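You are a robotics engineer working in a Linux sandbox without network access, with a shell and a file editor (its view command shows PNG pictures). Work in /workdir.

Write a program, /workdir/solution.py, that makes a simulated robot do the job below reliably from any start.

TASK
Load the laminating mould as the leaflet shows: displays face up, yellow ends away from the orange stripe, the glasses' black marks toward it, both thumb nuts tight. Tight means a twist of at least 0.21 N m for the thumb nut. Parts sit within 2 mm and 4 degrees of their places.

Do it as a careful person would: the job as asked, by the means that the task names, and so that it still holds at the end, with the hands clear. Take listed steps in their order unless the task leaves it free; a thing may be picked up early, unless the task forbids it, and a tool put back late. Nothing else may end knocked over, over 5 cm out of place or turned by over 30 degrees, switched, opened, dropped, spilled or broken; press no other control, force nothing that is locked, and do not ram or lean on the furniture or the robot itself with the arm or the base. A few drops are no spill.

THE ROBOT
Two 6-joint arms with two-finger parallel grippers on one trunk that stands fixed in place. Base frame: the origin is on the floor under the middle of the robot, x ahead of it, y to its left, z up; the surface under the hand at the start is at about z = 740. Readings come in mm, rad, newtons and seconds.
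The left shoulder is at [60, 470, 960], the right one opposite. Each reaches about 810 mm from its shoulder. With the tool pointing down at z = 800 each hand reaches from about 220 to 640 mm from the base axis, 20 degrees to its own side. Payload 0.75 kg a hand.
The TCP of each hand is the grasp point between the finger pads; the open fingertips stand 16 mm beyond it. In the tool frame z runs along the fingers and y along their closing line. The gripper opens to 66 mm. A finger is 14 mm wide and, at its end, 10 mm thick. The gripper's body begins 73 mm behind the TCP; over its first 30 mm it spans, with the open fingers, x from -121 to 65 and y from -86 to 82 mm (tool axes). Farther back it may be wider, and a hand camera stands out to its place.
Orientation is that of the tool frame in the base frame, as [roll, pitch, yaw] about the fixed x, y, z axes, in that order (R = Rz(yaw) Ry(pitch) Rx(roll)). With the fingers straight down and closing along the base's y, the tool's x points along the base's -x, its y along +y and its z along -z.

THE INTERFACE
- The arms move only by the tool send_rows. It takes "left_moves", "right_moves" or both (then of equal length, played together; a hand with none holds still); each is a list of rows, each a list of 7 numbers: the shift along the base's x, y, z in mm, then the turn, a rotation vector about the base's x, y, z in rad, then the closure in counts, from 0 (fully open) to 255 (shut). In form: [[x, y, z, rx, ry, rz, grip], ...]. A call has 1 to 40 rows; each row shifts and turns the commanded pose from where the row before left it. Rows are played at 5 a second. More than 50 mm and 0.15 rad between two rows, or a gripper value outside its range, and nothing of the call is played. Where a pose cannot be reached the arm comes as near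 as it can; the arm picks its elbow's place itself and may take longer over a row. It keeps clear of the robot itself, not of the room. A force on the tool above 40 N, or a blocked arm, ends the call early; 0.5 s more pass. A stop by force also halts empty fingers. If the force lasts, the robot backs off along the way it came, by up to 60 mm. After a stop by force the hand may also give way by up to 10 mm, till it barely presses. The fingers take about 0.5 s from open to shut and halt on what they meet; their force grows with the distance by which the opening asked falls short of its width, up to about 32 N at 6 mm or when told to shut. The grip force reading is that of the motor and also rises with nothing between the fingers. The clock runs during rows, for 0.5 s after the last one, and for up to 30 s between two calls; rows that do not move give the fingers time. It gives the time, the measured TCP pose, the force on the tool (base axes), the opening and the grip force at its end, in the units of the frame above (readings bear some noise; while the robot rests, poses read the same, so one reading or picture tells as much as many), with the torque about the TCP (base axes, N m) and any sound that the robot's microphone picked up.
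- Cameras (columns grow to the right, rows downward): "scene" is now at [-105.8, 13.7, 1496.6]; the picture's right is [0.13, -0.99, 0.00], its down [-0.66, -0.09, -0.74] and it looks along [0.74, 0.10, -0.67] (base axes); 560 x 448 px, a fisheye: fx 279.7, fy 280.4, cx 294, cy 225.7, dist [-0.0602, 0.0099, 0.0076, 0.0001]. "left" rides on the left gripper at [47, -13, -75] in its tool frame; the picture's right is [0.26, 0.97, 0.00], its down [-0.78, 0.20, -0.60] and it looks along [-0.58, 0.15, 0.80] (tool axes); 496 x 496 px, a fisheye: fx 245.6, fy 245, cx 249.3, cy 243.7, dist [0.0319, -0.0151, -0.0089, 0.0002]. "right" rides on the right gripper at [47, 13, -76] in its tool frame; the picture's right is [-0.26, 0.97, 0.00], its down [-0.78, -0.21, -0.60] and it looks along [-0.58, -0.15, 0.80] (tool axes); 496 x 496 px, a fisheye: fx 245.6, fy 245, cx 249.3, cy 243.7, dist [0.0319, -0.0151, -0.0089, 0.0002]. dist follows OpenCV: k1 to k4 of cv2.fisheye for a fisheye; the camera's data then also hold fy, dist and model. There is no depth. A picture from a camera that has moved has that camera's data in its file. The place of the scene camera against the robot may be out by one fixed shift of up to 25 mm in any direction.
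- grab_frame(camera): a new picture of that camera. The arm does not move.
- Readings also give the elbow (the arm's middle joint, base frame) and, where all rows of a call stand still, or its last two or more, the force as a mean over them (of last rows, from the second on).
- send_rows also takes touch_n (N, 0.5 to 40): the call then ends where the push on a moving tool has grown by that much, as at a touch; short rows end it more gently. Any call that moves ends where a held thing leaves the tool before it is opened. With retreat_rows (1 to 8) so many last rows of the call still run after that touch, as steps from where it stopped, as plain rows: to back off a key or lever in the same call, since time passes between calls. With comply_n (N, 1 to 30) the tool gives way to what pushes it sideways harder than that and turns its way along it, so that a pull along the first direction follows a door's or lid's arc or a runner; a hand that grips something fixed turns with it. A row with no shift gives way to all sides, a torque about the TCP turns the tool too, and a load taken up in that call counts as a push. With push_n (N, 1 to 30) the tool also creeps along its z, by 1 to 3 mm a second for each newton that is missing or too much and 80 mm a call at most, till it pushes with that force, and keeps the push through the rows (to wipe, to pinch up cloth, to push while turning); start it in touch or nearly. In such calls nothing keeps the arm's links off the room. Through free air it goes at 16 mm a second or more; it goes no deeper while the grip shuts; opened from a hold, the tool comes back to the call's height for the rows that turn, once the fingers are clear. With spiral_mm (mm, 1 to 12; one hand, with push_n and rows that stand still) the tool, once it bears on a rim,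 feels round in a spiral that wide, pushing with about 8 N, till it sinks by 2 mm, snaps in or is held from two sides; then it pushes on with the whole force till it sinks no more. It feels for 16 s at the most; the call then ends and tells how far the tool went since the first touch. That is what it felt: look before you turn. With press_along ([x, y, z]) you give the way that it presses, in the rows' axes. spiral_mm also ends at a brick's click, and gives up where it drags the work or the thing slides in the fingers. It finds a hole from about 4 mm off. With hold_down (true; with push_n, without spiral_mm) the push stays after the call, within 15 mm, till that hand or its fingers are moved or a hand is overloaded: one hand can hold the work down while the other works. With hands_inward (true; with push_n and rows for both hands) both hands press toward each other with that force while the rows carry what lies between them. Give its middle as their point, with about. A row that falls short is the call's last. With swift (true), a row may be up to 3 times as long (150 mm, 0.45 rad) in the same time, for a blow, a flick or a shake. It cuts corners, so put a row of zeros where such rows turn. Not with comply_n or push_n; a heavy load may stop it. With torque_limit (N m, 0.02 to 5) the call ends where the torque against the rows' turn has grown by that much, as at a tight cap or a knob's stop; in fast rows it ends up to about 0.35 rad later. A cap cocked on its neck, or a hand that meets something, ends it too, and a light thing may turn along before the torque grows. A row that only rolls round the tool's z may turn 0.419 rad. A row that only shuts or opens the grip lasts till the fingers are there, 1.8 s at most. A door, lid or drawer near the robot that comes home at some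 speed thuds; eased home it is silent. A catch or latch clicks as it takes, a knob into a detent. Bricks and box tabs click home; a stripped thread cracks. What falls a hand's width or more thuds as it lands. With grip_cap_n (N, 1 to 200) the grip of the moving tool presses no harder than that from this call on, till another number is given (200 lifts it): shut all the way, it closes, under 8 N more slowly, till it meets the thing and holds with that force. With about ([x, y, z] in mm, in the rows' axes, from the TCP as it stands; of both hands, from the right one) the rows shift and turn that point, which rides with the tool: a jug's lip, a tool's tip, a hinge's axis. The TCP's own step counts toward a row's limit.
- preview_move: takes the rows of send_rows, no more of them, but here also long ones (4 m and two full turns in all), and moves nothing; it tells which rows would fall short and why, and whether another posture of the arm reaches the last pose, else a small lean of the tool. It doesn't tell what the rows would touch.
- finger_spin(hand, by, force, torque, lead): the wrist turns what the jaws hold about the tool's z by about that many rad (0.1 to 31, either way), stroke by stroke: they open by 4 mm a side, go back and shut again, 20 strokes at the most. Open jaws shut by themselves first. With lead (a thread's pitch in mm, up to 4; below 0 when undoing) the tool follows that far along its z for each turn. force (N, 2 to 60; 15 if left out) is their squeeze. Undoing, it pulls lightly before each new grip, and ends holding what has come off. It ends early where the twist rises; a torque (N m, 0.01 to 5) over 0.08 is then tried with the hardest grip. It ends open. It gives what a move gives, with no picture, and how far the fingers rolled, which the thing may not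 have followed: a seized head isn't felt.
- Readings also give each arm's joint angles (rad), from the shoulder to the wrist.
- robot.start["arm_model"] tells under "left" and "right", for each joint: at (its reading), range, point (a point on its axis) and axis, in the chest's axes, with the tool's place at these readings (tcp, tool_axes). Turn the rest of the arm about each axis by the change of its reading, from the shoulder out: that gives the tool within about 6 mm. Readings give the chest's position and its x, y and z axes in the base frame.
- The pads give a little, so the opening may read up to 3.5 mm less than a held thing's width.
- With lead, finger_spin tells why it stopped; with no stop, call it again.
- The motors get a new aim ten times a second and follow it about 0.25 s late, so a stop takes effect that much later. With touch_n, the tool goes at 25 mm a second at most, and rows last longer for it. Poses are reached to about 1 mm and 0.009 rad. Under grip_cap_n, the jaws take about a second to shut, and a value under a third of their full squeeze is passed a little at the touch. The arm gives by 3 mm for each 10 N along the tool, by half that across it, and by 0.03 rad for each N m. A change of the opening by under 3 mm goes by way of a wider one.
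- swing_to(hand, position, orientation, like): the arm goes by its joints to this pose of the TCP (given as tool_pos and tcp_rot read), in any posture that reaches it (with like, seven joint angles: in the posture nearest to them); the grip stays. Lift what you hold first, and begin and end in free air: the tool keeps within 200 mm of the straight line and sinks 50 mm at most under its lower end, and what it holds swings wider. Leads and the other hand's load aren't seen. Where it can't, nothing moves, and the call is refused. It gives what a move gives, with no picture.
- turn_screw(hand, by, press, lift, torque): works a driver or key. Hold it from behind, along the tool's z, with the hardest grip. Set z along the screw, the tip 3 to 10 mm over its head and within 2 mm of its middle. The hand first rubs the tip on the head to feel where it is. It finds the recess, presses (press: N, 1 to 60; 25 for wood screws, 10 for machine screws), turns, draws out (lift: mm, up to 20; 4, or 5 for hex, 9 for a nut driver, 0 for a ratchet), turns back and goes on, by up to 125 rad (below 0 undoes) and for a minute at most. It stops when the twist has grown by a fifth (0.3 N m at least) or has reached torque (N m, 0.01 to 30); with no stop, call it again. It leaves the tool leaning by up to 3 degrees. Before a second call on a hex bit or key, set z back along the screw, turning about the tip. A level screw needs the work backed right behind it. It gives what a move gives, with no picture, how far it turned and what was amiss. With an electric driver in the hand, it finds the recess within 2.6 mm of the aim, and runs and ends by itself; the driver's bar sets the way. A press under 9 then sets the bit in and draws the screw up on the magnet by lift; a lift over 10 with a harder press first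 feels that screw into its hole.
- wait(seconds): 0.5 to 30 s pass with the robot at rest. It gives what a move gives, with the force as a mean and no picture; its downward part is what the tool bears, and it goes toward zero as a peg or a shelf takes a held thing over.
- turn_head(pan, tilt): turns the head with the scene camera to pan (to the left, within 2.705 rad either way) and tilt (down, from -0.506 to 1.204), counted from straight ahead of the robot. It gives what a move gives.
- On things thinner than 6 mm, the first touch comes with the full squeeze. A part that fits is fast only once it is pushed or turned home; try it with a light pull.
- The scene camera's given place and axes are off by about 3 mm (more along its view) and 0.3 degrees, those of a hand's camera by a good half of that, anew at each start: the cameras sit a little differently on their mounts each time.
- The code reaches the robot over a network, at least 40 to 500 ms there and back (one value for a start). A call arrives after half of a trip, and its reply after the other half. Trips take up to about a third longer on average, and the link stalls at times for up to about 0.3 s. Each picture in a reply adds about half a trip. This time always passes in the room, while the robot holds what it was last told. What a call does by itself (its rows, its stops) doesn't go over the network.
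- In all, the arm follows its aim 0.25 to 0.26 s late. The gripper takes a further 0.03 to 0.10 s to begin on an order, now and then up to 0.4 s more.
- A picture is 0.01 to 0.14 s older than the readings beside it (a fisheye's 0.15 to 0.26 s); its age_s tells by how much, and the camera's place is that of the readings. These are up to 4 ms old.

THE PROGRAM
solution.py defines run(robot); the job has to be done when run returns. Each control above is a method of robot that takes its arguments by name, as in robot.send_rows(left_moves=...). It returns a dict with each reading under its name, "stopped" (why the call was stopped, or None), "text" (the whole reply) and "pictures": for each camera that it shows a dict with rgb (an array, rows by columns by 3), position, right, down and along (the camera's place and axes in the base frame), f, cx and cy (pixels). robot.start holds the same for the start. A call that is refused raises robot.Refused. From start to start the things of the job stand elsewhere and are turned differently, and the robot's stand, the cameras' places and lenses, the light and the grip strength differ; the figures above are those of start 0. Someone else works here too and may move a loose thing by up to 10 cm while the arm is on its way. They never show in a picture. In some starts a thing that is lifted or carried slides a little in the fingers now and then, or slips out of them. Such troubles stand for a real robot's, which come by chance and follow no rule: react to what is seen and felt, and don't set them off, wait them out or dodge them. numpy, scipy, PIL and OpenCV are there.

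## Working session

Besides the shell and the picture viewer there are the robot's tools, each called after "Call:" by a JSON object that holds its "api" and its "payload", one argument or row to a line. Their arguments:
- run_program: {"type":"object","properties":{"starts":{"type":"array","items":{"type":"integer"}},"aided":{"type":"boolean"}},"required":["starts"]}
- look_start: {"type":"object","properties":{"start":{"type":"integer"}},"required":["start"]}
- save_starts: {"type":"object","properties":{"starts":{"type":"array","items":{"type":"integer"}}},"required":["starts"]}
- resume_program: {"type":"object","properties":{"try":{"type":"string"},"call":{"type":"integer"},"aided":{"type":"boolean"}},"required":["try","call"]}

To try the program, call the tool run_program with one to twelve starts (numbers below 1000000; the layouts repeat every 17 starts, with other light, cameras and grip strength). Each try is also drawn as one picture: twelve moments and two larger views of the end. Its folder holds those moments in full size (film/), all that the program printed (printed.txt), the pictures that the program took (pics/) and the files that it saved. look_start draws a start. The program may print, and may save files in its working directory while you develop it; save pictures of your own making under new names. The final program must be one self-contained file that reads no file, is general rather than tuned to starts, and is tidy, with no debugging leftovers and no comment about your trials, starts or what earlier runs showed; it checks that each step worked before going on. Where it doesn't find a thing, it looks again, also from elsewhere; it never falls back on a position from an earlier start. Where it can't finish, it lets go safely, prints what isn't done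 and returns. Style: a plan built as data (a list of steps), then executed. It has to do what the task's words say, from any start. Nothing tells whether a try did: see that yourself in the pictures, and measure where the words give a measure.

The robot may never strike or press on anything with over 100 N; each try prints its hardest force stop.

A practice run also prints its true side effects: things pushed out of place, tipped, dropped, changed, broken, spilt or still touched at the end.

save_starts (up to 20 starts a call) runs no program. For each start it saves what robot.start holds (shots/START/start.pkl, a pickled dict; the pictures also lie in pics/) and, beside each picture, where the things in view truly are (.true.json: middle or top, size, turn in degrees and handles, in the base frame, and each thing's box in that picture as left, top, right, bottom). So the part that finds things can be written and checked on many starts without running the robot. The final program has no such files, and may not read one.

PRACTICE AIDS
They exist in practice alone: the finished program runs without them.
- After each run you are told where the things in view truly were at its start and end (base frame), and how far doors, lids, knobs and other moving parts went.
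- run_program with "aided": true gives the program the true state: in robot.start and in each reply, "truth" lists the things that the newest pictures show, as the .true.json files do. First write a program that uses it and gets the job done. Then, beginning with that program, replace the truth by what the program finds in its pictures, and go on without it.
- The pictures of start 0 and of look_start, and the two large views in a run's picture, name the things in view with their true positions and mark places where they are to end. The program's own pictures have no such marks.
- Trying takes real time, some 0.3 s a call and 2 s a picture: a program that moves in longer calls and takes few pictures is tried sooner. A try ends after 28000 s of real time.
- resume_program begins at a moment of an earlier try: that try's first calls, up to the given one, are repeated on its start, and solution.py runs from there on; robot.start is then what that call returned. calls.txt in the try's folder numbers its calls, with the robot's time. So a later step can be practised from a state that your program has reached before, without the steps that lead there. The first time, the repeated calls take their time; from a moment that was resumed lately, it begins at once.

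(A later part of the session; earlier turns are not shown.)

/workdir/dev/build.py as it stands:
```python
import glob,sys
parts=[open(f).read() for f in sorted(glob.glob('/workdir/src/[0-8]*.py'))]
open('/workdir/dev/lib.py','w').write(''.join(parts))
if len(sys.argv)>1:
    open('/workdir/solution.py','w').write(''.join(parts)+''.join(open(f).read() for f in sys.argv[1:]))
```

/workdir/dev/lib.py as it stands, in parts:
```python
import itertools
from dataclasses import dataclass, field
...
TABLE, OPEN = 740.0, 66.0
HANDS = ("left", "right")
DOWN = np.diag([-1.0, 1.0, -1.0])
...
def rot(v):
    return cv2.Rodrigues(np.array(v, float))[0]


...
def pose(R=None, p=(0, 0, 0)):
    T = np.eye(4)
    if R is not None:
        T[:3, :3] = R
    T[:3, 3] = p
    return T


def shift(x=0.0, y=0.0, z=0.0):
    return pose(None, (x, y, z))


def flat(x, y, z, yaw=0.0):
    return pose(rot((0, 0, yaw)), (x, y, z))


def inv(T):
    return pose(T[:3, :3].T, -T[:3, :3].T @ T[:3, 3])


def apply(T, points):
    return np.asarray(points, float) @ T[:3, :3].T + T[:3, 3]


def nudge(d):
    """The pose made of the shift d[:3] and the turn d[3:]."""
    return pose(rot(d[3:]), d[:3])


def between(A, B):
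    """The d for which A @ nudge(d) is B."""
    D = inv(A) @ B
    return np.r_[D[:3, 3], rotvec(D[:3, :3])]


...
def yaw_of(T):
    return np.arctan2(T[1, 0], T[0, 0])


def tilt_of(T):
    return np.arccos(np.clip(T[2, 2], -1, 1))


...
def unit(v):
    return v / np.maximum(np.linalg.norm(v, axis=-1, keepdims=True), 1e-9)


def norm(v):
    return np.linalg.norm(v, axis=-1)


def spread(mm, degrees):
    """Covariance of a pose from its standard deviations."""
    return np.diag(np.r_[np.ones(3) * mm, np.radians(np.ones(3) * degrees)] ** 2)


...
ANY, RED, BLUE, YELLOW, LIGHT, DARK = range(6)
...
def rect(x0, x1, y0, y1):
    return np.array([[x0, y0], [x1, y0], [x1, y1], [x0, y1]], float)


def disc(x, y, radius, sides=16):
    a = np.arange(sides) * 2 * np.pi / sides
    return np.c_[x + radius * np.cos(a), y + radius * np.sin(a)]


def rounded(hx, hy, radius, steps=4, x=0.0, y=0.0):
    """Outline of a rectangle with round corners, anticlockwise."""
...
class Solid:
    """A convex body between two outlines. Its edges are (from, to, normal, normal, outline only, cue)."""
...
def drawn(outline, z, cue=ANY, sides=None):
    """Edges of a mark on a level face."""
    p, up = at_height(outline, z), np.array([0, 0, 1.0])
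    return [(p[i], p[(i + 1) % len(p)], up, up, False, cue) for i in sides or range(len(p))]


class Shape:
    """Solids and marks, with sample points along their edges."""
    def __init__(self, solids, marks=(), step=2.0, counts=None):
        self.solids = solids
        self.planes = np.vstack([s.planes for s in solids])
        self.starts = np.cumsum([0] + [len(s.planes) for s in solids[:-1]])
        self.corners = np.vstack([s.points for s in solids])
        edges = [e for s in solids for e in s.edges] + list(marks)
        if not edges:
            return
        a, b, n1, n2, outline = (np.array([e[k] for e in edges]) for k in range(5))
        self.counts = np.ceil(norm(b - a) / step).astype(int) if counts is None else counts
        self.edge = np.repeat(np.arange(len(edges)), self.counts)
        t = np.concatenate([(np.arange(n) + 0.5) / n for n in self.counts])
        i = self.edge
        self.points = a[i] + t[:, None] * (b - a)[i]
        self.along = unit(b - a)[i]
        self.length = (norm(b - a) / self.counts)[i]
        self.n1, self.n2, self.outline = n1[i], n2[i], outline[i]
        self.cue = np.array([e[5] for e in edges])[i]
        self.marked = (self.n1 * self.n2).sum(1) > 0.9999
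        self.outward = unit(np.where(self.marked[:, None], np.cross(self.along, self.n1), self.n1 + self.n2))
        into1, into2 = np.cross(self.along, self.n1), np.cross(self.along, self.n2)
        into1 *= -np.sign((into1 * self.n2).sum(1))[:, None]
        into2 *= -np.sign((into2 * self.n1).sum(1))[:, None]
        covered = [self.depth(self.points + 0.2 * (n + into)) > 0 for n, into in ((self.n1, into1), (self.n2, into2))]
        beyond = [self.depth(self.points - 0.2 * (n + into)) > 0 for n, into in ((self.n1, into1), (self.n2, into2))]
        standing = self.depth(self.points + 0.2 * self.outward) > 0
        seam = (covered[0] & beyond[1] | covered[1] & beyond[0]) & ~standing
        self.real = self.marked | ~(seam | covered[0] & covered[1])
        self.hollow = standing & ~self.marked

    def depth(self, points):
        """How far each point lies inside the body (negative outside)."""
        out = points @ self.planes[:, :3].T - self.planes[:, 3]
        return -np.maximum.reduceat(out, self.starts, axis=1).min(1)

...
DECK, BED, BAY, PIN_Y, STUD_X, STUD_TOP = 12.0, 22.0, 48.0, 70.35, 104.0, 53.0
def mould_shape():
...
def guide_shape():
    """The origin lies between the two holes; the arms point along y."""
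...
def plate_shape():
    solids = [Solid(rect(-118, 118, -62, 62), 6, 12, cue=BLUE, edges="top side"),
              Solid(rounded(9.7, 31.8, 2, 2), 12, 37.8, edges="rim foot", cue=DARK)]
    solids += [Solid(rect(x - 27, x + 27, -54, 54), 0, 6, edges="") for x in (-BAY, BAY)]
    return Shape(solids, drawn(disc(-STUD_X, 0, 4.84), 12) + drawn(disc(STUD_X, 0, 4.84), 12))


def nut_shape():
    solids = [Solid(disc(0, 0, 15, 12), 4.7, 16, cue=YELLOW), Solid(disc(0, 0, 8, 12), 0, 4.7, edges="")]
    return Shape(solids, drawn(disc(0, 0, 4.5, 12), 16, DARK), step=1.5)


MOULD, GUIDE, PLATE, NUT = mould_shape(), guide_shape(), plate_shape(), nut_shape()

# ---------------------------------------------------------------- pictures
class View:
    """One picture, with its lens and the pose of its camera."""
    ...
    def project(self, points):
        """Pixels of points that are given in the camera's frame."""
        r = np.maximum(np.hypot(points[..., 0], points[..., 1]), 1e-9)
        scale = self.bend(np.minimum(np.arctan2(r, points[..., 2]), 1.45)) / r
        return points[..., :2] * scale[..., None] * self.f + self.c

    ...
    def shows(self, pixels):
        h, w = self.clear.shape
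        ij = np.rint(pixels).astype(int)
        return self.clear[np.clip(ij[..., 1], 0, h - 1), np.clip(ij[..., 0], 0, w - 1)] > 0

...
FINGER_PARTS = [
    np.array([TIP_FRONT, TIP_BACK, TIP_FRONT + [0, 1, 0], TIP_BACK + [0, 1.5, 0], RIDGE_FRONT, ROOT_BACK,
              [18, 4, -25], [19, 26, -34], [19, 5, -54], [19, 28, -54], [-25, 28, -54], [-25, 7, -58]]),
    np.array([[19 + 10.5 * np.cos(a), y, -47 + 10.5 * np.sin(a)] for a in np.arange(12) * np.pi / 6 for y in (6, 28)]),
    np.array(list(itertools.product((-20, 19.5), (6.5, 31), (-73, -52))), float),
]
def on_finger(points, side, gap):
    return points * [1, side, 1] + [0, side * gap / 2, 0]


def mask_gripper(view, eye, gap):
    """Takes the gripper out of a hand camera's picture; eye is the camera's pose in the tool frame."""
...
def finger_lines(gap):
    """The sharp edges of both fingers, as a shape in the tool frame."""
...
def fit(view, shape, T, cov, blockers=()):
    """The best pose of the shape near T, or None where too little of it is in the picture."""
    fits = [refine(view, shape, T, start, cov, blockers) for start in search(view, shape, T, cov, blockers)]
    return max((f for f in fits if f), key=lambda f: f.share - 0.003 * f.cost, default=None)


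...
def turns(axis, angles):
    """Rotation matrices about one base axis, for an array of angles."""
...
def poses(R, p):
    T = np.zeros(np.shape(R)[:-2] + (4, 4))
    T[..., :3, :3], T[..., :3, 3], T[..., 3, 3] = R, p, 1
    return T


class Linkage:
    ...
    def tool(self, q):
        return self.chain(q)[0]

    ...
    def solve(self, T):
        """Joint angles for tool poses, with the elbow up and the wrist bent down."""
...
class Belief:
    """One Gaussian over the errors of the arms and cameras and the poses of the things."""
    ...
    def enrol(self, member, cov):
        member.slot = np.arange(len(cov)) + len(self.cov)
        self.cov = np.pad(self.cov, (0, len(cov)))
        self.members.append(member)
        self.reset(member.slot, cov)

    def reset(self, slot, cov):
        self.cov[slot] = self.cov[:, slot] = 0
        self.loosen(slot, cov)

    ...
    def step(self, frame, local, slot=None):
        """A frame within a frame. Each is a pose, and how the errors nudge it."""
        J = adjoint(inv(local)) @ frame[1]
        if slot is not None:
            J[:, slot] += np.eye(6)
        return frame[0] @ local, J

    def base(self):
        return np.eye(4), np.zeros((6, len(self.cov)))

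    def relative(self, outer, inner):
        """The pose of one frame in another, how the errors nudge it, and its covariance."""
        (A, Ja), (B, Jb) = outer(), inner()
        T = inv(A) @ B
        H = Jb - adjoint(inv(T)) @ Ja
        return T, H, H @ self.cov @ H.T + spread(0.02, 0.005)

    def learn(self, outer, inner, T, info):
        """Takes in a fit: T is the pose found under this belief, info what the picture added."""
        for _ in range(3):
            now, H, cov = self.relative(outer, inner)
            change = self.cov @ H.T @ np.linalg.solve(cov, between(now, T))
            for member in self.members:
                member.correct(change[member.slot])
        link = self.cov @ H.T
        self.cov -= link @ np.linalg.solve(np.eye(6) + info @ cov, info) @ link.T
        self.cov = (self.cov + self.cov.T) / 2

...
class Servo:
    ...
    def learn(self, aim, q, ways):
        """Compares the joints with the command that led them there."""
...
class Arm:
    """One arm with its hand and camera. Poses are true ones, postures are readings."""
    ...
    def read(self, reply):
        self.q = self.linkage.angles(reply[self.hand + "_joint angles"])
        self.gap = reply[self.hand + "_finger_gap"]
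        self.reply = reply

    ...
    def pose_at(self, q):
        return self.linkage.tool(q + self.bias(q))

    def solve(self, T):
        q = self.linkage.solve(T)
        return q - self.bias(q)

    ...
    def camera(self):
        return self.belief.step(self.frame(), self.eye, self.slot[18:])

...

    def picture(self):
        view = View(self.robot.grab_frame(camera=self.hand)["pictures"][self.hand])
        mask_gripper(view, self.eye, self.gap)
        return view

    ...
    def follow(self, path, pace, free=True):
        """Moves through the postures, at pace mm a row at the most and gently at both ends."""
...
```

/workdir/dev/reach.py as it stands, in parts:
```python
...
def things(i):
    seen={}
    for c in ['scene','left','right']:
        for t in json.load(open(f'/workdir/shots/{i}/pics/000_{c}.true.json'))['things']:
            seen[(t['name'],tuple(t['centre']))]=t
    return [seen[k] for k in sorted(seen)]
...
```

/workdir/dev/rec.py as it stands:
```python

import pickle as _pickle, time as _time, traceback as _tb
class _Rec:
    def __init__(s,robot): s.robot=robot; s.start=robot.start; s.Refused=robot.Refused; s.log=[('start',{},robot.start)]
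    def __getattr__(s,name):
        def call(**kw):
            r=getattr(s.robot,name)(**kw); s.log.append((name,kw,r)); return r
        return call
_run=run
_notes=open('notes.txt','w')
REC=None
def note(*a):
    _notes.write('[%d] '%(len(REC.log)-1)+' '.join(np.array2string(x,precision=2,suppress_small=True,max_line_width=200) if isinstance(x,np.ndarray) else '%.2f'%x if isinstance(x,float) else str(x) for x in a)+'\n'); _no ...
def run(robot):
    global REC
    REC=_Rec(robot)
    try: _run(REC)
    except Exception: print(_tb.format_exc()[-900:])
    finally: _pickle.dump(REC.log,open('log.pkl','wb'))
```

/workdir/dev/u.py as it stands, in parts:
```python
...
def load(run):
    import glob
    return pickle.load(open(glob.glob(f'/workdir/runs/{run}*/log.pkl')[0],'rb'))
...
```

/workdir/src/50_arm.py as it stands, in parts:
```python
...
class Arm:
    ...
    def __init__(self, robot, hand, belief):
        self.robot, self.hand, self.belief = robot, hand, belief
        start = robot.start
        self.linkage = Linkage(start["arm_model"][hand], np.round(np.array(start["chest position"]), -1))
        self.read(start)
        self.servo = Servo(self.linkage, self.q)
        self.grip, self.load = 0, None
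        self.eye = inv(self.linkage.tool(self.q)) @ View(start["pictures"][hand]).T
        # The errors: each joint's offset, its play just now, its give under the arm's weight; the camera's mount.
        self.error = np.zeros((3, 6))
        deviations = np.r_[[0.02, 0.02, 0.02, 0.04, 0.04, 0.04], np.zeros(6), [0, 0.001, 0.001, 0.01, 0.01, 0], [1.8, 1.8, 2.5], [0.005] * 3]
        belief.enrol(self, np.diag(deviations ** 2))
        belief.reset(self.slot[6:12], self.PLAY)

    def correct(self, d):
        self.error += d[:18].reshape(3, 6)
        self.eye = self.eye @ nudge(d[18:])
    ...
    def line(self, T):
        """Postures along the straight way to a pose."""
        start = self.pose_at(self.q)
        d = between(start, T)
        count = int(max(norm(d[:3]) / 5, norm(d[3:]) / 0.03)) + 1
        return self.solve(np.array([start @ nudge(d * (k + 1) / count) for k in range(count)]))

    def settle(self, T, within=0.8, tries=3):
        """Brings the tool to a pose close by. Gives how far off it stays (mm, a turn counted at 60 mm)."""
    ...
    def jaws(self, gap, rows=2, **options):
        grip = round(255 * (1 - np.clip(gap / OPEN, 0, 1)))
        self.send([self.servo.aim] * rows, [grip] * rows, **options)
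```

View /workdir/pics/a.png

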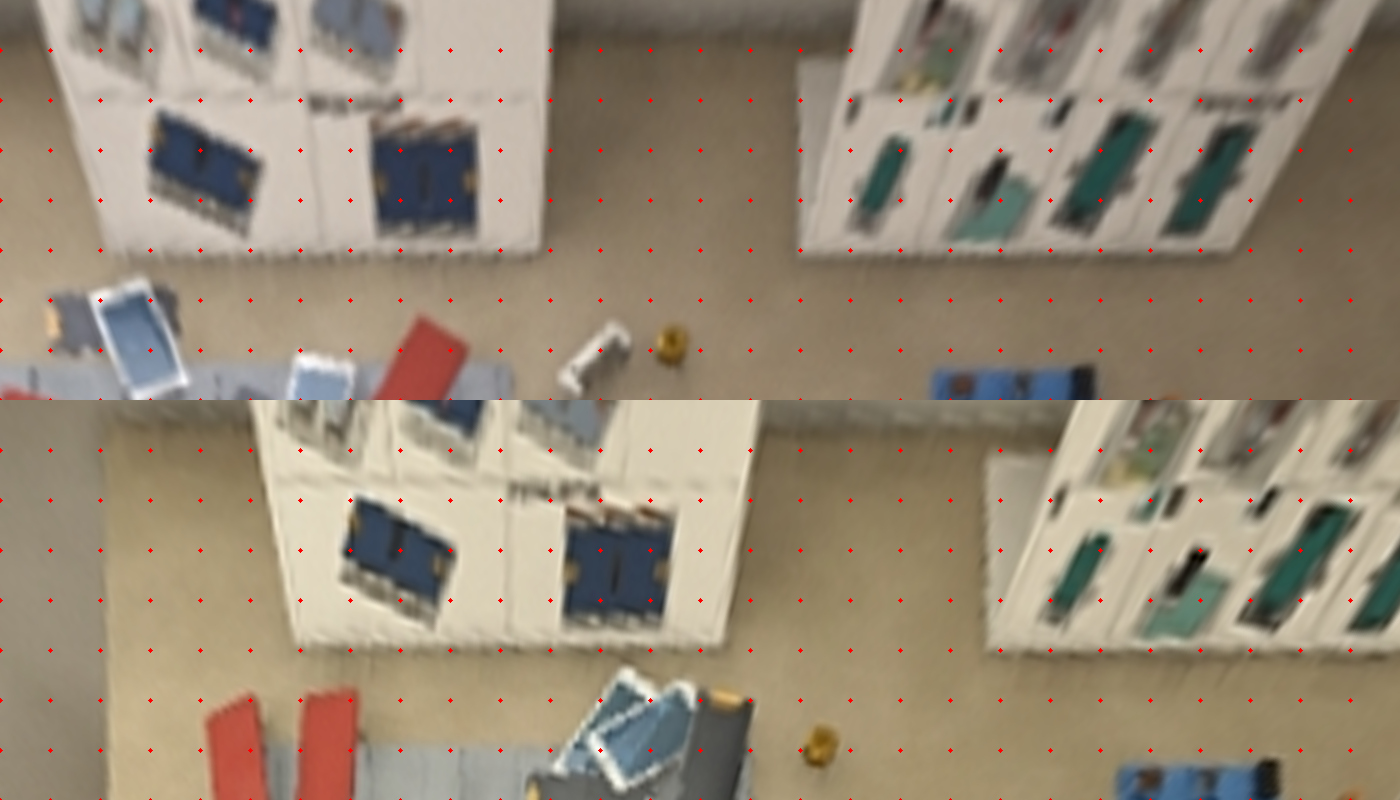

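```bash
cd /workdir && python - <<'E'
s=open('src/25_parts.py').read()
s=s.replace('''MOULD, GUIDE, PLATE, NUT = mould_shape(), guide_shape(), plate_shape(), nut_shape()
''','''def rest_shape():
    ribs = [Solid(rect(x - 16.5, x + 16.5, -45, 45), 3.5, 11) for x in 88.5 * (np.arange(6) - 2.5)]
    return Shape([Solid(rect(-258, 258, -55, 55), 0, 3.5, cue=BLUE, edges="top")] + ribs, step=3.0)


def pad_shape():
    return Shape([Solid(SHEET, 0, 4, edges="rim foot", cue=RED)], step=1.5)


def display_shape():
    """The yellow end lies toward -y."""
    marks = drawn(rounded(28, 62.3, 5.3), 2, DARK) + drawn(rect(-15.3, 15.3, -62.4, -54.8), 2, YELLOW)
    return Shape([Solid(SHEET, 0, 2, edges="")], marks + drawn(disc(0, 55.5, 2.1, 8), 2, LIGHT), step=1.5)


def glass_shape():
    """The black mark lies toward +y."""
    marks = drawn(rect(-25.6, 25.6, -50.3, 50.5), 1, DARK) + drawn(rect(-6.7, 6.7, 55.6, 58), 1, DARK)
    return Shape([Solid(SHEET, 0, 1, edges="rim", cue=LIGHT)], marks, step=1.5)


@dataclass(eq=False)
class Kind:
    name: str
    shape: Shape
    count: int
    repeats: int = 1        # how often it looks the same in one turn

    @property
    def height(self):
        return self.shape.corners[:, 2].max()


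SHEET = rounded(29, 63, 6.4)
MOULD, REST = Kind("mould", mould_shape(), 1), Kind("rest", rest_shape(), 1, 2)
GUIDE, PLATE, NUT = Kind("end guide", guide_shape(), 4), Kind("press plate", plate_shape(), 1, 2), Kind("thumb nut", nut_shape(), 2, 12)
PAD, DISPLAY, GLASS = Kind("pad", pad_shape(), 2, 2), Kind("display", display_shape(), 2), Kind("glass", glass_shape(), 2)
SHEETS = (PAD, DISPLAY, GLASS)
''')
open('src/25_parts.py','w').write(s)
s=open('src/45_belief.py').read()
s=s[:s.index('    def learn(')]+'''    def learn(self, outer, inner, T, info, noise):
        """Takes in a fit: T is the pose found under this belief widened by noise, info what the picture added."""
        now, H, cov = self.relative(outer, inner)
        T = now @ nudge(cov @ np.linalg.solve(cov + noise, between(now, T)))
        for _ in range(3):
            now, H, cov = self.relative(outer, inner)
            change = self.cov @ H.T @ np.linalg.solve(cov, between(now, T))
            for member in self.members:
                member.correct(change[member.slot])
        link = self.cov @ H.T
        self.cov -= link @ np.linalg.solve(np.eye(6) + info @ (cov + noise), info) @ link.T
        self.cov = (self.cov + self.cov.T) / 2

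    def measure(self, outer, inner, T, cov):
        """Takes in that one frame stands at T in the other, give or take cov."""
        now, _, prior = self.relative(outer, inner)
        found = now @ nudge(prior @ np.linalg.solve(prior + cov, between(now, T)))
        self.learn(outer, inner, found, np.linalg.inv(cov), 0)


class Thing:
    """A thing on the table. Its pose is kept in the frame of what carries it: the table, the mould or a hand."""

    def __init__(self, belief, kind, T, cov):
        self.belief, self.kind, self.shape = belief, kind, kind.shape
        self.carrier, self.local = None, T
        belief.enrol(self, cov)

    def correct(self, d):
        self.local = self.local @ nudge(d)

    def frame(self):
        return self.belief.step(self.carrier.frame() if self.carrier else self.belief.base(), self.local, self.slot)

    @property
    def T(self):
        return self.carrier.T @ self.local if self.carrier else self.local

    def hand_to(self, carrier):
        self.local, H, _ = self.belief.relative(carrier.frame if carrier else self.belief.base, self.frame)
        self.carrier, cov = carrier, self.belief.cov
        cov[self.slot] = H @ cov
        cov[:, self.slot] = cov @ H.T

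    def loosen(self, mm, degrees):
        self.belief.loosen(self.slot, spread(mm, degrees))

    def put(self, local, mm, degrees):
        self.local = local
        self.belief.reset(self.slot, spread(mm, degrees))
'''
open('src/45_belief.py','w').write(s)
E
cat > src/55_ground.py <<'E'

# ---------------------------------------------------------------- room to move

def along_edges(corners, step):
    """Points on the lines between all corners of a convex body, one for each cell of that size."""
    pairs = np.array(list(itertools.combinations(corners, 2)))
    t = np.linspace(0, 1, 2 + int(2 * norm(pairs[:, 0] - pairs[:, 1]).max() / step))[:, None]
    points = np.r_[corners, (pairs[:, :1] + t * (pairs[:, 1:] - pairs[:, :1])).reshape(-1, 3)]
    return points[np.unique(np.floor(points / step), axis=0, return_index=True)[1]]


def lattice(*axes):
    return np.array(list(itertools.product(*axes)), float)


TIP = 16.0
FINGERTIP = np.r_[lattice(np.linspace(-2, 10, 4), (0, 2.5, 5), (TIP,)), lattice(np.linspace(-5, 11, 5), (0, 3, 6, 9), (6,))]
FINGER = np.vstack([along_edges(part, 8.0) for part in FINGER_PARTS])
FINGER = FINGER[FINGER[:, 2] < 2]
BODY = lattice(np.linspace(-121, 65, 12), np.linspace(-86, 86, 11), (-73, -103))


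def both_fingers(points, gap):
    return np.r_[on_finger(points, 1, gap), on_finger(points, -1, gap)]


class Ground:
    """A map of the heights of the things and of the leaflet boards, one cell to a millimetre."""

    CORNER, SIZE = np.array([50, -850]), (900, 1700)

    def __init__(self, things, boards):
        x, y = (np.arange(n, dtype=np.float32) + c for n, c in zip(self.SIZE, self.CORNER))
        behind = x[:, None] - np.float32(boards[0]) - np.float32(boards[1]) * y
        self.maps = {0: TABLE + np.clip(1.9 * behind, 0, 290)}
        for thing in things:
            self.paint(thing.shape, thing.T)

    def paint(self, shape, T):
        for solid in shape.solids:
            corners = apply(T, solid.points)[:, :2] - self.CORNER
            low, high = np.maximum(corners.min(0).astype(int), 0), np.minimum(corners.max(0).astype(int) + 2, self.SIZE)
            if (high <= low).any():
                continue
            inside = np.zeros(high - low, np.uint8)
            cv2.fillConvexPoly(inside, cv2.convexHull(np.rint((corners - low)[:, ::-1]).astype(np.int32)), 1)
            i, j = np.nonzero(inside)
            planes = solid.planes * [1, 1, 1, -1] @ inv(T)
            planes = planes[planes[:, 2] > 0.5]
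            z = (-(np.c_[i, j] + low + self.CORNER) @ planes[:, :2].T - planes[:, 3]) / planes[:, 2]
            np.maximum.at(self.maps[0], (i + low[0], j + low[1]), z.min(1, initial=apply(T, solid.points)[:, 2].max()))

    def height(self, points, grow=0):
        """The greatest height within grow mm of each point."""
        if grow not in self.maps:
            self.maps[grow] = cv2.dilate(self.maps[0], cv2.getStructuringElement(cv2.MORPH_ELLIPSE, (2 * grow + 1,) * 2))
        i, j = (np.clip(points[..., k] + (0.5 - self.CORNER[k]), 0, self.SIZE[k] - 1).astype(np.int32) for k in (0, 1))
        return self.maps[grow][i, j]

    def over(self, T, points, grow):
        """For each pose, how high the points that ride on it stay over the ground."""
        T = T.astype(np.float32)
        placed = points.astype(np.float32) @ np.swapaxes(T[..., :3, :3], -1, -2) + T[..., None, :3, 3]
        return (placed[..., 2] - self.height(placed, grow)).min(-1)

    def over_hand(self, T, gap, grow=2):
        """The same for the hand without its fingertips."""
        return np.minimum(self.over(T, both_fingers(FINGER, gap), grow + 1), self.over(T, BODY, 12) - 4)

    def over_all(self, T, gap, load=None, grow=12):
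        points = both_fingers(FINGERTIP, gap)
        if load is not None:
            points = np.r_[points, load]
        return np.minimum(self.over(T, points, grow), self.over_hand(T, gap, grow - 1))
E
cat > src/60_bench.py <<'E'

# ---------------------------------------------------------------- the bench: arms, things, looking and travelling

def sight_noise(T):
    """What a picture cannot be trusted with, for a thing at T in the camera's frame."""
    way, far = unit(inv(T)[:3, 3]), norm(T[:3, 3])
    noise = spread(0.05 + 0.0012 * far, 0.15)
    noise[:3, :3] += np.outer(way, way) * (0.005 * far) ** 2
    return noise


class Bench:
    def __init__(self, robot):
        self.robot, self.belief = robot, Belief()
        self.arms = [Arm(robot, hand, self.belief) for hand in HANDS]
        self.things, self.boards = [], (2000.0, 0.0)
        for arm in self.arms:
            arm.find_fingers(View(robot.start["pictures"][arm.hand]))

    def add(self, kind, T, cov):
        self.things.append(Thing(self.belief, kind, T, cov))
        return self.things[-1]

    def ground(self, *without):
        return Ground([t for t in self.things if t not in without and t.carrier not in self.arms], self.boards)

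    def blockers(self, camera, T, shape, but=None):
        """The things that may hide part of a shape at T in the camera's frame."""
        centre, radius = apply(T, shape.centre), shape.radius
        found = []
        for thing in self.things:
            place = inv(camera) @ thing.T
            other = apply(place, thing.shape.centre)
            apart = np.arccos(np.clip(unit(centre) @ unit(other), -1, 1))
            if thing is not but and apart < 1.2 * (radius / norm(centre) + thing.shape.radius / norm(other)):
                found.append((thing.shape, place, -0.2))
        return found

    def sight(self, arm, view, thing, least=0.5):
        """Fits one thing to the picture and learns from that, if the fit is good. Gives the fit."""
        T, _, cov = self.belief.relative(arm.camera, thing.frame)
        noise = sight_noise(T)
        found = fit(view, thing.shape, T, cov + noise, self.blockers(arm.camera()[0], T, thing.shape, thing))
        if found:
            note('  fit', arm.hand, thing.kind.name, 'share', found.share, 'sup', int(found.support), 'cost', found.cost, between(T, found.T) * [1, 1, 1, 57, 57, 57])
        if found and found.share > least and found.support > 60 and found.cost < 30:
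            self.belief.learn(arm.camera, thing.frame, found.T, found.info, noise)
        return found

    def travel(self, arm, goal, margin=20):
        """Moves to a posture, no higher than it takes to pass over everything."""
        path = arm.q + (goal - arm.q) * np.linspace(0, 1, 60)[:, None]
        tools = arm.pose_at(path)
        room = self.ground().over_all(tools, arm.gap, arm.load_points())
        run = np.r_[0, np.cumsum(norm(np.diff(tools[:, :3, 3], axis=0)) + 100 * norm(np.diff(tools[:, :3, :3], axis=0)).max(1))]
        wanted = np.minimum(margin, np.maximum(np.minimum(room[0] + run / 2, room[-1] + (run[-1] - run) / 2), 8))
        lift = np.maximum(np.maximum(wanted - room, 0) - 0.5 * np.abs(run[:, None] - run), 0).max(1)
        tools = np.concatenate([shift(z=h) @ T[None] for T, h in [(tools[0], lift[0] / 2), *zip(tools, lift), (tools[-1], lift[-1] / 2)]])
        path = np.vstack([arm.solve(tools), goal])
        return arm.follow(path, 30 if arm.load else 45)
E
python - <<'E'
s=open('/workdir/src/20_solids.py').read()
s=s.replace('''        self.corners = np.vstack([s.points for s in solids])
''','''        self.corners = np.vstack([s.points for s in solids])
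        self.centre = (self.corners.min(0) + self.corners.max(0)) / 2
        self.radius = norm(self.corners - self.centre).max()
''')
open('/workdir/src/20_solids.py','w').write(s)
s=open('/workdir/src/50_arm.py').read()
s=s.replace('''    def picture(self):''','''    def load_points(self):
        """The outside of what the hand holds, in the tool frame."""
        return apply(self.load.local, skin(self.load.shape)) if self.load else None

    def find_fingers(self, view):
        """Learns how the camera sits on the hand from the fingers in its picture."""
        T, _, cov = self.belief.relative(self.camera, self.frame)
        found = fit(view, finger_lines(self.gap), T, cov + spread(0.3, 0.3))
        if found and found.share > 0.3:
            self.belief.learn(self.camera, self.frame, found.T, found.info, spread(0.3, 0.3))

    def picture(self):''')
open('/workdir/src/50_arm.py','w').write(s)
s=open('/workdir/src/55_ground.py').read()
s=s.replace('''def lattice(''','''@functools.cache
def skin(shape):
    """Points on the underside of a shape."""
    low, high = shape.corners.min(0), shape.corners.max(0)
    grid = lattice(*(np.linspace(a + 0.3, b - 0.3, int((b - a) / 6) + 2) for a, b in zip(low[:2], high[:2])), (0,))
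    columns = grid[:, None] + np.outer(np.arange(0, high[2]), [0, 0, 1])
    inside = shape.depth(columns.reshape(-1, 3) + [0, 0, 0.05]).reshape(len(grid), -1) > 0
    return columns[np.arange(len(grid)), inside.argmax(1)][inside.any(1)]


def lattice(''')
open('/workdir/src/55_ground.py','w').write(s)
s=open('/workdir/src/10_math.py').read()
s=s.replace('import itertools','import functools\nimport itertools')
open('/workdir/src/10_math.py','w').write(s)
E
python dev/build.py && cd dev && python -c "
from lib import *
print(len(FINGER),len(BODY),[len(skin(k.shape)) for k in (GUIDE,PLATE,NUT,PAD)])
import pickle
L=pickle.load(open('../runs/007_start5/log.pkl','rb'))
for t in L[0][2]['truth']: print(t)
print([ (t['name'],t['centre']) for t in [e for e in L if e[0]=='grab_frame'][0][2]['truth']])
"
```

```text
255 264 [54, 902, 29, 249]
{'name': 'laminating mould', 'centre': [374.0, -105.0, 766.0], 'size': [240.0, 170.0, 53.0], 'yaw': -99.0, 'tilt': 0, 'foot_top_z': [740.0, 793.0]}
{'name': 'end guide', 'centre': [332.0, -345.0, 751.0], 'size': [74.0, 28.0, 22.0], 'yaw': -169.0, 'tilt': 0, 'foot_top_z': [740.0, 762.0]}
{'name': 'end guide', 'centre': [322.0, -416.0, 751.0], 'size': [74.0, 28.0, 22.0], 'yaw': -3.0, 'tilt': 0, 'foot_top_z': [740.0, 762.0]}
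{'name': 'end guide', 'centre': [465.0, -419.0, 751.0], 'size': [74.0, 28.0, 22.0], 'yaw': 93.0, 'tilt': 0, 'foot_top_z': [740.0, 762.0]}
{'name': 'end guide', 'centre': [492.0, -323.0, 751.0], 'size': [74.0, 28.0, 22.0], 'yaw': 149.0, 'tilt': 0, 'foot_top_z': [740.0, 762.0]}
{'name': 'silicone pad', 'centre': [595.0, 248.0, 752.0], 'size': [58.0, 126.0, 4.0], 'yaw': -83.0, 'tilt': 17, 'foot_top_z': [740.0, 765.0]}
{'name': 'silicone pad', 'centre': [605.0, 161.0, 752.0], 'size': [58.0, 126.0, 4.0], 'yaw': -95.0, 'tilt': 10, 'foot_top_z': [744.0, 760.0]}
{'name': 'bare display', 'centre': [605.0, -216.0, 752.0], 'size': [58.0, 126.0, 2.0], 'yaw': 79.0, 'tilt': 0, 'foot_top_z': [751.0, 753.0]}
{'name': 'bare display', 'centre': [562.0, -97.0, 754.0], 'size': [58.0, 126.0, 2.0], 'yaw': -178.0, 'tilt': 2, 'foot_top_z': [751.0, 757.0]}
{'name': 'cover glass', 'centre': [625.0, -155.0, 755.0], 'size': [58.0, 126.0, 1.0], 'yaw': 35.0, 'tilt': 9, 'foot_top_z': [745.0, 766.0]}
{'name': 'cover glass', 'centre': [627.0, -115.0, 752.0], 'size': [58.0, 126.0, 1.0], 'yaw': 55.0, 'tilt': 0, 'foot_top_z': [751.0, 752.0]}
{'name': 'press plate', 'centre': [423.0, 167.0, 759.0], 'size': [236.0, 124.0, 38.0], 'yaw': -94.0, 'tilt': 0, 'foot_top_z': [740.0, 778.0]}
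{'name': 'thumb nut', 'centre': [316.0, -285.0, 748.0], 'size': [30.0, 30.0, 16.0], 'yaw': 136.0, 'tilt': 0, 'foot_top_z': [740.0, 756.0]}
{'name': 'thumb nut', 'centre': [620.0, -320.0, 748.0], 'size': [30.0, 30.0, 16.0], 'yaw': -135.0, 'tilt': 0, 'foot_top_z': [740.0, 756.0]}
{'name': 'battery cell', 'centre': [345.0, -505.0, 743.0], 'size': [24.0, 54.0, 6.0], 'yaw': -84.0, 'tilt': 0, 'foot_top_z': [740.0, 745.0]}
{'name': 'main board', 'centre': [435.0, -505.0, 743.0], 'size': [32.0, 26.0, 6.0], 'yaw': -90.0, 'tilt': 0, 'foot_top_z': [740.0, 745.0]}
[('laminating mould', [374.0, -105.0, 766.0]), ('end guide', [332.0, -345.0, 751.0]), ('end guide', [322.0, -416.0, 751.0]), ('end guide', [465.0, -419.0, 751.0]), ('end guide', [492.0, -323.0, 751.0]), ('silicone pad', [595.0, 248.0, 752.0]), ('silicone pad', [605.0, 161.0, 752.0]), ('bare display', [605.0, -216.0, 752.0]), ('bare display', [562.0, -97.0, 754.0]), ('cover glass', [625.0, -155.0, 755.0]), ('cover glass', [627.0, -115.0, 752.0]), ('press plate', [423.0, 167.0, 759.0]), ('thumb nut', [316.0, -285.0, 748.0]), ('thumb nut', [620.0, -320.0, 748.0]), ('battery cell', [345.0, -570.0, 743.0]), ('battery cell', [345.0, -505.0, 743.0])]
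```

```bash
cd /workdir && cat >> src/60_bench.py <<'E'

    def outlooks(self, arm, centre, near, far, count=2500):
        """Random postures from which the hand's camera has the point in the free part of its picture."""
        draw = self.random.uniform
        heading = np.arctan2(*(centre - arm.linkage.shoulder)[1::-1]) + draw(-1.2, 1.2, count)
        R = turns(2, heading) @ turns(1, draw(-0.9, 0.3, count)) @ DOWN @ turns(2, draw(-np.pi, np.pi, count))
        ways = unit(np.c_[draw(-0.5, 0.35, count), draw(-0.4, 0.4, count), np.ones(count)])
        offsets = arm.eye[:3, 3] + ways * draw(near, far, count)[:, None]
        q = arm.solve(poses(R, centre - np.einsum("nij,nj->ni", R, offsets)))
        q = q[arm.linkage.room(q) > 0]
        return q[self.ground().over_all(arm.pose_at(q), arm.gap, arm.load_points()) > 25]

    def best_outlook(self, arm, points, near, far, earlier=()):
        """A posture that shows the points well, is not far away and differs from the earlier ones."""
        q = self.outlooks(arm, points.mean(0), near, far)
        if not len(q):
            return None
        cameras = arm.pose_at(q) @ arm.eye
        sights = points - cameras[:, None, :3, 3]
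        shown = arm.lens.shows(arm.lens.project(sights @ cameras[:, :3, :3]))
        score = (shown * -unit(sights)[..., 2] * np.sqrt(near / norm(sights))).mean(1) - 0.03 * norm((q - arm.q) * [2, 2, 2, 1, 1, 0.6])
        for other in earlier:
            score -= 0.4 * np.exp(-norm((q - other) * [2, 2, 2, 1.5, 1.5, 0.7]) ** 2)
        return q[score.argmax()]
E
python - <<'E'
s=open('/workdir/src/60_bench.py').read()
s=s.replace('''        self.things, self.boards = [], (2000.0, 0.0)
        for arm in self.arms:
            arm.find_fingers(View(robot.start["pictures"][arm.hand]))
''','''        self.things, self.boards = [], (2000.0, 0.0)
        self.random = np.random.default_rng(0)
''')
open('/workdir/src/60_bench.py','w').write(s)
s=open('/workdir/src/50_arm.py').read()
s=s.replace('''        self.eye = inv(self.linkage.tool(self.q)) @ View(start["pictures"][hand]).T
''','''        self.lens = View(start["pictures"][hand])
        self.eye = inv(self.linkage.tool(self.q)) @ self.lens.T
''')
s=s.replace('''        belief.reset(self.slot[6:12], self.PLAY)
''','''        belief.reset(self.slot[6:12], self.PLAY)
        self.find_fingers(self.lens)
        mask_gripper(self.lens, self.eye, OPEN)
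''')
open('/workdir/src/50_arm.py','w').write(s)
E
cat > dev/aid.py <<'E'

KIND={'laminating mould':MOULD,'end guide':GUIDE,'silicone pad':PAD,'bare display':DISPLAY,'cover glass':GLASS,'press plate':PLATE,'thumb nut':NUT}
D6=np.array([1,1,1,57.3,57.3,57.3])
def true_pose(t):
    k=KIND.get(t['name'],REST); T=flat(*t['centre'],np.radians(t['yaw']))@shift(z=-t['size'][2]/2)
    if k not in SHEETS and abs(T[2,3]-740)<1.1: T[2,3]=740
    return T@flat(0,7,0,np.pi) if k is GUIDE else T
def P(x,y,z,yaw=0,pit=0,roll=0): return pose(rot([0,0,yaw])@rot([0,pit,0])@rot([roll,0,0])@DOWN,[x,y,z])
def setup(robot,rest=None):
    B=Bench(robot); B.boards=(740,0)
    for a in B.arms:
        a.sg=np.sign(a.linkage.shoulder[1]); a.home=a.solve(P(270,a.sg*600,1020,a.sg*0.5)); B.travel(a,a.home)
    tr=robot.grab_frame(camera='scene')['truth']
    for t in tr:
        if t['name'] in KIND or 'rest' in t['name']:
            k=KIND.get(t['name'],REST); tl=t['tilt']+0.1
            B.add(k,true_pose(t),spread([4,4,0.6 if k in SHEETS else 0.1],[tl*.7,tl*.7,2]))
    B.mould=B.things[0]
    return B
def near(B,kind,x,y): return min((t for t in B.things if t.kind is kind),key=lambda t:norm(t.T[:2,3]-[x,y]))
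def calibrate(B,a,n=5):
    seen=[]; pts=apply(B.mould.T,lattice((-110,-40,40,110),(-75,0,75),(15,)))
    for k in range(n):
        q=B.best_outlook(a,pts,*((260,330) if k==0 else (170,290)),seen); seen.append(q); B.travel(a,q); B.sight(a,a.picture(),B.mould)
    note(a.error[0]*1000,a.error[2]*1000)
def look(B,a,*things):
    v=a.picture(); tr=REC.log[-1][2].get('truth',[])
    fs=[B.sight(a,v,t) for t in things]
    REC.log[-1][2].update(cam=a.camera()[0],eye=a.eye,gap=a.gap,things=[(t.kind.name,t.T) for t in B.things])
    for t in things:
        c=[x for x in tr if KIND.get(x['name']) is t.kind]
        if c:
            x=min(c,key=lambda x:norm(true_pose(x)[:3,3]-t.T[:3,3])); note('   true',t.kind.name,x['centre'],x['yaw'],x['tilt'],x['foot_top_z'],'est',apply(t.T,t.shape.centre),np.degrees(yaw_of(t.T)),np.degrees(tilt_of(t.T)))
    return fs
def hold_of(y,z,spin,lean,x=0):
    """tool pose in thing frame; lowest fingertip point at height z; spin=0 closes along the thing's y"""
    R=rot([0,0,spin])@rot([0,lean,0])@DOWN
    tips=np.array([[-0.7,0,16],[9.3,0,16]])@R.T
    return pose(R,np.array([x,y,z])-np.r_[tips.mean(0)[:2],tips[:,2].min()])
def up(h): return shift(z=h)
def pick(B,a,t,hold,width,gap=66,force=None,press=0):
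    if a.gap<64: a.jaws(66,3)
    B.travel(a,a.solve(up(50)@t.T@hold)); look(B,a,t)
    h=max(10,t.kind.height-apply(hold,[4,0,16])[2]+6)
    a.follow(a.line(up(h)@t.T@hold),15); look(B,a,t)
    if gap<64: a.jaws(gap,3)
    note('settled',a.settle(up(h)@t.T@hold))
    a.follow(a.line(up(-press)@t.T@hold),8,free=not press); note('down',between(t.T@hold,a.T)*D6,a.reply[a.hand+'_ft_force'])
    if force: a.jaws(0,6,grip_cap_n=force)
    else: a.jaws(max(0,width-8),5)
    note('closed',a.gap,a.reply[a.hand+'_grip_force'],between(t.T@hold,a.T)*D6,a.reply['text'][-80:])
    t.hand_to(a); a.load=t; t.loosen(2,2)
    a.follow(a.line(up(25)@a.T),8); note('lifted',a.gap,a.reply[a.hand+'_grip_force']); f=look(B,a,t)[0]; note('inhand',between(inv(hold),t.local)*D6)
    return f and f.share>0.5 and a.gap>width-5
def place(B,a,target,hover,opening,refs=(),press=0,carrier=None):
    t=a.load; l0=t.local
    want=lambda h: up(h)@target()@inv(t.local)
    B.travel(a,a.solve(want(hover+8))); t.loosen(0.5,0.5); look(B,a,*refs,t); note('slid',between(l0,t.local)*D6)
    a.follow(a.line(want(hover)),10); note('settled',a.settle(want(hover),0.6)); look(B,a,*refs,t); note('settled',a.settle(want(hover),0.6), between(target(),t.T)*D6)
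    a.follow(a.line(want(-press)),5,free=not press); note('down',between(target(),t.T)*D6,a.reply[a.hand+'_ft_force']); t.loosen(0.5,1); look(B,a,*refs,t); note('down2',between(target(),t.T)*D6)
    t.hand_to(carrier); a.load=None; t.loosen(1,1); a.jaws(opening,4); note('opened',a.gap)
    a.follow(a.line(up(45)@a.T),10); a.jaws(66,2); look(B,a,*refs,t); note('RESULT',between(target(),t.T)*D6)
def touch(B,a,x,y,z,spin,lean,gap):
    a.jaws(66,2); h=hold_of(y,z,spin,lean,x); B.travel(a,a.solve(up(8)@B.mould.T@h)); look(B,a,B.mould); a.jaws(gap,3)
    a.follow(a.line(up(-4)@B.mould.T@h),4,free=False); e=inv(B.mould.T)@a.T
    note('TOUCH',spin,lean,'gap',a.gap,'height off',e[2,3]-h[2,3],a.reply[a.hand+'_ft_force'])
    look(B,a,B.mould); note('TOUCH seen',(inv(B.mould.T)@a.T)[2,3]-h[2,3])
    a.follow(a.line(up(25)@a.T),8)
def bay(B,side,z): return lambda: B.mould.T@flat(side*BAY,0,z)
def best_spin(a,T,y,z,spins,lean=0,also=None):
    hs=[hold_of(y,z,s,l) for s in spins for l in np.atleast_1d(lean)]
    return max(hs,key=lambda h:min(0.1,*[a.linkage.room(a.solve(X@h)) for X in ([T] if also is None else [T,also])])+0.01*-h[2,2])
E
cat > dev/e3.py <<'E'

def run(robot):
    B=setup(robot); L,R=B.arms; m=B.mould; c=m.T[:2,3]; H=np.pi/2
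    note(c)
    if norm(c-[376,-47])<5:     # layout 0: guides, plate, nuts
        calibrate(B,R)
        for (x,y),(sx,sy) in (((416,-260),(1,1)),((288,-279),(1,-1)),((499,-323),(-1,-1))):
            g=near(B,GUIDE,x,y); tg=lambda: m.T@flat(sx*BAY,sy*PIN_Y,DECK,np.pi*(sy>0))
            h=best_spin(R,g.T,0,9,(0,np.pi),also=tg())
            if pick(B,R,g,h,14.2,gap=34): place(B,R,tg,15,22,(m,),press=2,carrier=m)
        B.travel(R,R.home)
    elif norm(c-near(B,PAD,537,432).T[:2,3])>0 and norm(near(B,PAD,537,432).T[:2,3]-[537,432])<8:   # layout 1
        calibrate(B,L)
        for spin,lean in ((H,0),(H,0.6),(H,-0.6),(-H,0.6),(-H,-0.6)):
            if L.linkage.room(L.solve(m.T@hold_of(0,22,spin,lean,-48)))>0: touch(B,L,-48,0,22,spin,lean,20)
        L.jaws(66,3)
        p=near(B,PAD,537,432); h=best_spin(L,p.T,0,0.5,(H,-H),also=bay(B,-1,22)())
        if pick(B,L,p,h,58): place(B,L,bay(B,-1,22),6,66,(m,),press=1,carrier=m)
        B.travel(L,L.home)
    else:
        calibrate(B,R)
        g=near(B,GLASS,600,-400)
        for k,(press,force) in enumerate(((2,None),(2,12),(0,None),(4,None))):
            h=best_spin(R,g.T,0,0,(H,-H),(0,0.3,-0.3)); note('hold',h[2,2]); T=g.T.copy(); T=flat(*T[:2,3],740,yaw_of(T))
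            if pick(B,R,g,h,58,force=force,press=press): place(B,R,lambda:shift(-20)@T,6,66,press=1)
            else:
                R.jaws(66,3); g.hand_to(None); R.load=None; g.put(T,[4,4,.2],[.1,.1,3])
E
python dev/build.py dev/aid.py dev/e3.py dev/rec.py
```

```text
(no output)
```

Call:
{"api": "run_program", "payload": {
  "starts": [0,1,14],
  "aided": true
}}

```text
start 0: the program ran to its end; ended at 166 s after 83 calls; force stops 0; side effects: none; picture: runs/008_start0/film.png
truly, at the start (base frame, mm): laminating mould middle [376.0, -47.0, 766.0], turned -79.0 degrees; end guide middle [288.0, -279.0, 751.0], turned -94.0 degrees; end guide middle [416.0, -260.0, 751.0], turned -114.0 degrees; end guide middle [576.0, -377.0, 751.0], turned -120.0 degrees; end guide middle [499.0, -323.0, 751.0], turned -90.0 degrees; silicone pad middle [604.0, 303.0, 751.0], turned -115.0 degrees; silicone pad middle [612.0, 212.0, 752.0], turned -115.0 degrees; bare display middle [563.0, 95.0, 752.0], turned -92.0 degrees; bare display middle [581.0, -25.0, 752.0], turned -74.0 degrees; cover glass middle [651.0, -118.0, 747.0], turned 155.0 degrees; cover glass middle [600.0, -134.0, 753.0], turned 36.0 degrees; press plate middle [400.0, 230.0, 759.0], turned 80.0 degrees; thumb nut middle [424.0, -377.0, 748.0], turned 51.0 degrees; thumb nut middle [559.0, -283.0, 748.0], turned -41.0 degrees; zoom camera middle [505.0, -465.0, 744.0], turned -90.0 degrees; main board middle [435.0, -505.0, 743.0], turned -90.0 degrees
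truly, at the end (base frame, mm): laminating mould middle [376.0, -47.0, 766.0], turned -79.0 degrees; end guide middle [323.0, -107.0, 765.0], turned 101.0 degrees; end guide middle [418.0, -262.0, 751.0], turned -113.0 degrees; end guide middle [576.0, -377.0, 751.0], turned -120.0 degrees; end guide middle [305.0, -12.0, 765.0], turned 101.0 degrees; silicone pad middle [604.0, 303.0, 751.0], turned -115.0 degrees; silicone pad middle [612.0, 212.0, 752.0], turned -115.0 degrees; bare display middle [563.0, 95.0, 752.0], turned -92.0 degrees; bare display middle [581.0, -25.0, 752.0], turned -74.0 degrees; cover glass middle [651.0, -118.0, 747.0], turned 155.0 degrees; cover glass middle [600.0, -134.0, 753.0], turned 36.0 degrees; press plate middle [400.0, 230.0, 759.0], turned 80.0 degrees; thumb nut middle [424.0, -377.0, 748.0], turned 51.0 degrees; thumb nut middle [559.0, -283.0, 748.0], turned -41.0 degrees; battery cell middle [345.0, -570.0, 743.0], turned -90.0 degrees; battery cell middle [345.0, -505.0, 743.0], turned -84.0 degrees

start 1: the program ran to its end; ended at 143 s after 72 calls; force stops 0; side effects: none; picture: runs/008_start1/film.png
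truly, at the start (base frame, mm): laminating mould middle [376.0, 135.0, 766.0], turned -90.0 degrees; end guide middle [367.0, -129.0, 751.0], turned 163.0 degrees; end guide middle [309.0, -55.0, 751.0], turned -164.0 degrees; end guide middle [606.0, -86.0, 751.0], turned -44.0 degrees; end guide middle [524.0, -125.0, 751.0], turned -67.0 degrees; silicone pad middle [537.0, 432.0, 753.0], turned 161.0 degrees; silicone pad middle [587.0, 86.0, 752.0], turned 63.0 degrees; bare display middle [661.0, 383.0, 741.0], turned -176.0 degrees; bare display middle [533.0, 211.0, 754.0], turned -27.0 degrees; cover glass middle [634.0, 354.0, 749.0], turned -68.0 degrees; cover glass middle [551.0, 183.0, 752.0], turned 81.0 degrees; press plate middle [381.0, 405.0, 759.0], turned -82.0 degrees; thumb nut middle [627.0, -163.0, 748.0], turned 90.0 degrees; thumb nut middle [431.0, -72.0, 748.0], turned -176.0 degrees; sheet rest middle [563.0, 250.0, 745.0], turned -90.0 degrees; battery cell middle [345.0, -305.0, 743.0], turned -84.0 degrees
truly, at the end (base frame, mm): laminating mould middle [376.0, 135.0, 766.0], turned -90.0 degrees; end guide middle [367.0, -129.0, 751.0], turned 163.0 degrees; end guide middle [309.0, -55.0, 751.0], turned -164.0 degrees; end guide middle [606.0, -86.0, 751.0], turned -44.0 degrees; end guide middle [524.0, -125.0, 751.0], turned -67.0 degrees; silicone pad middle [377.0, 182.0, 766.0], turned -89.0 degrees; silicone pad middle [587.0, 86.0, 752.0], turned 63.0 degrees; bare display middle [661.0, 383.0, 741.0], turned -176.0 degrees; bare display middle [533.0, 211.0, 754.0], turned -27.0 degrees; cover glass middle [634.0, 354.0, 749.0], turned -68.0 degrees; cover glass middle [551.0, 183.0, 752.0], turned 81.0 degrees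; press plate middle [381.0, 405.0, 759.0], turned -82.0 degrees; thumb nut middle [627.0, -163.0, 748.0], turned 90.0 degrees; thumb nut middle [431.0, -72.0, 748.0], turned -176.0 degrees; battery cell middle [345.0, -370.0, 743.0], turned -90.0 degrees; earpiece middle [425.0, -370.0, 743.0], turned -96.0 degrees

start 14: the program ran to its end; ended at 151 s after 96 calls; force stops 0; side effects: none; picture: runs/008_start14/film.png
truly, at the start (base frame, mm): laminating mould middle [369.0, -74.0, 766.0], turned -90.0 degrees; end guide middle [310.0, -410.0, 751.0], turned -123.0 degrees; end guide middle [432.0, -388.0, 751.0], turned -61.0 degrees; end guide middle [463.0, -290.0, 751.0], turned 28.0 degrees; end guide middle [580.0, -288.0, 751.0], turned -8.0 degrees; silicone pad middle [535.0, 256.0, 753.0], turned -85.0 degrees; silicone pad middle [626.0, 196.0, 749.0], turned 153.0 degrees; bare display middle [632.0, 63.0, 749.0], turned -100.0 degrees; bare display middle [573.0, -78.0, 753.0], turned 29.0 degrees; cover glass middle [636.0, -402.0, 741.0], turned -155.0 degrees; cover glass middle [570.0, -142.0, 752.0], turned 30.0 degrees; press plate middle [353.0, 202.0, 759.0], turned -89.0 degrees; thumb nut middle [717.0, -263.0, 748.0], turned -143.0 degrees; thumb nut middle [367.0, -287.0, 748.0], turned -49.0 degrees; zoom camera middle [505.0, -465.0, 744.0], turned -90.0 degrees; sheet rest middle [561.0, 32.0, 745.0], turned -83.0 degrees
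truly, at the end (base frame, mm): laminating mould middle [369.0, -74.0, 766.0], turned -90.0 degrees; end guide middle [310.0, -410.0, 751.0], turned -123.0 degrees; end guide middle [432.0, -388.0, 751.0], turned -61.0 degrees; end guide middle [463.0, -290.0, 751.0], turned 28.0 degrees; end guide middle [580.0, -288.0, 751.0], turned -8.0 degrees; silicone pad middle [535.0, 256.0, 753.0], turned -85.0 degrees; silicone pad middle [626.0, 196.0, 749.0], turned 153.0 degrees; bare display middle [632.0, 63.0, 749.0], turned -100.0 degrees; bare display middle [573.0, -78.0, 753.0], turned 29.0 degrees; cover glass middle [579.0, -401.0, 741.0], turned -155.0 degrees; cover glass middle [570.0, -142.0, 752.0], turned 30.0 degrees; press plate middle [353.0, 202.0, 759.0], turned -89.0 degrees; thumb nut middle [717.0, -263.0, 748.0], turned -143.0 degrees; thumb nut middle [367.0, -287.0, 748.0], turned -49.0 degrees; wide camera middle [505.0, -515.0, 744.0], turned -90.0 degrees; main board middle [435.0, -505.0, 743.0], turned -90.0 degrees
```

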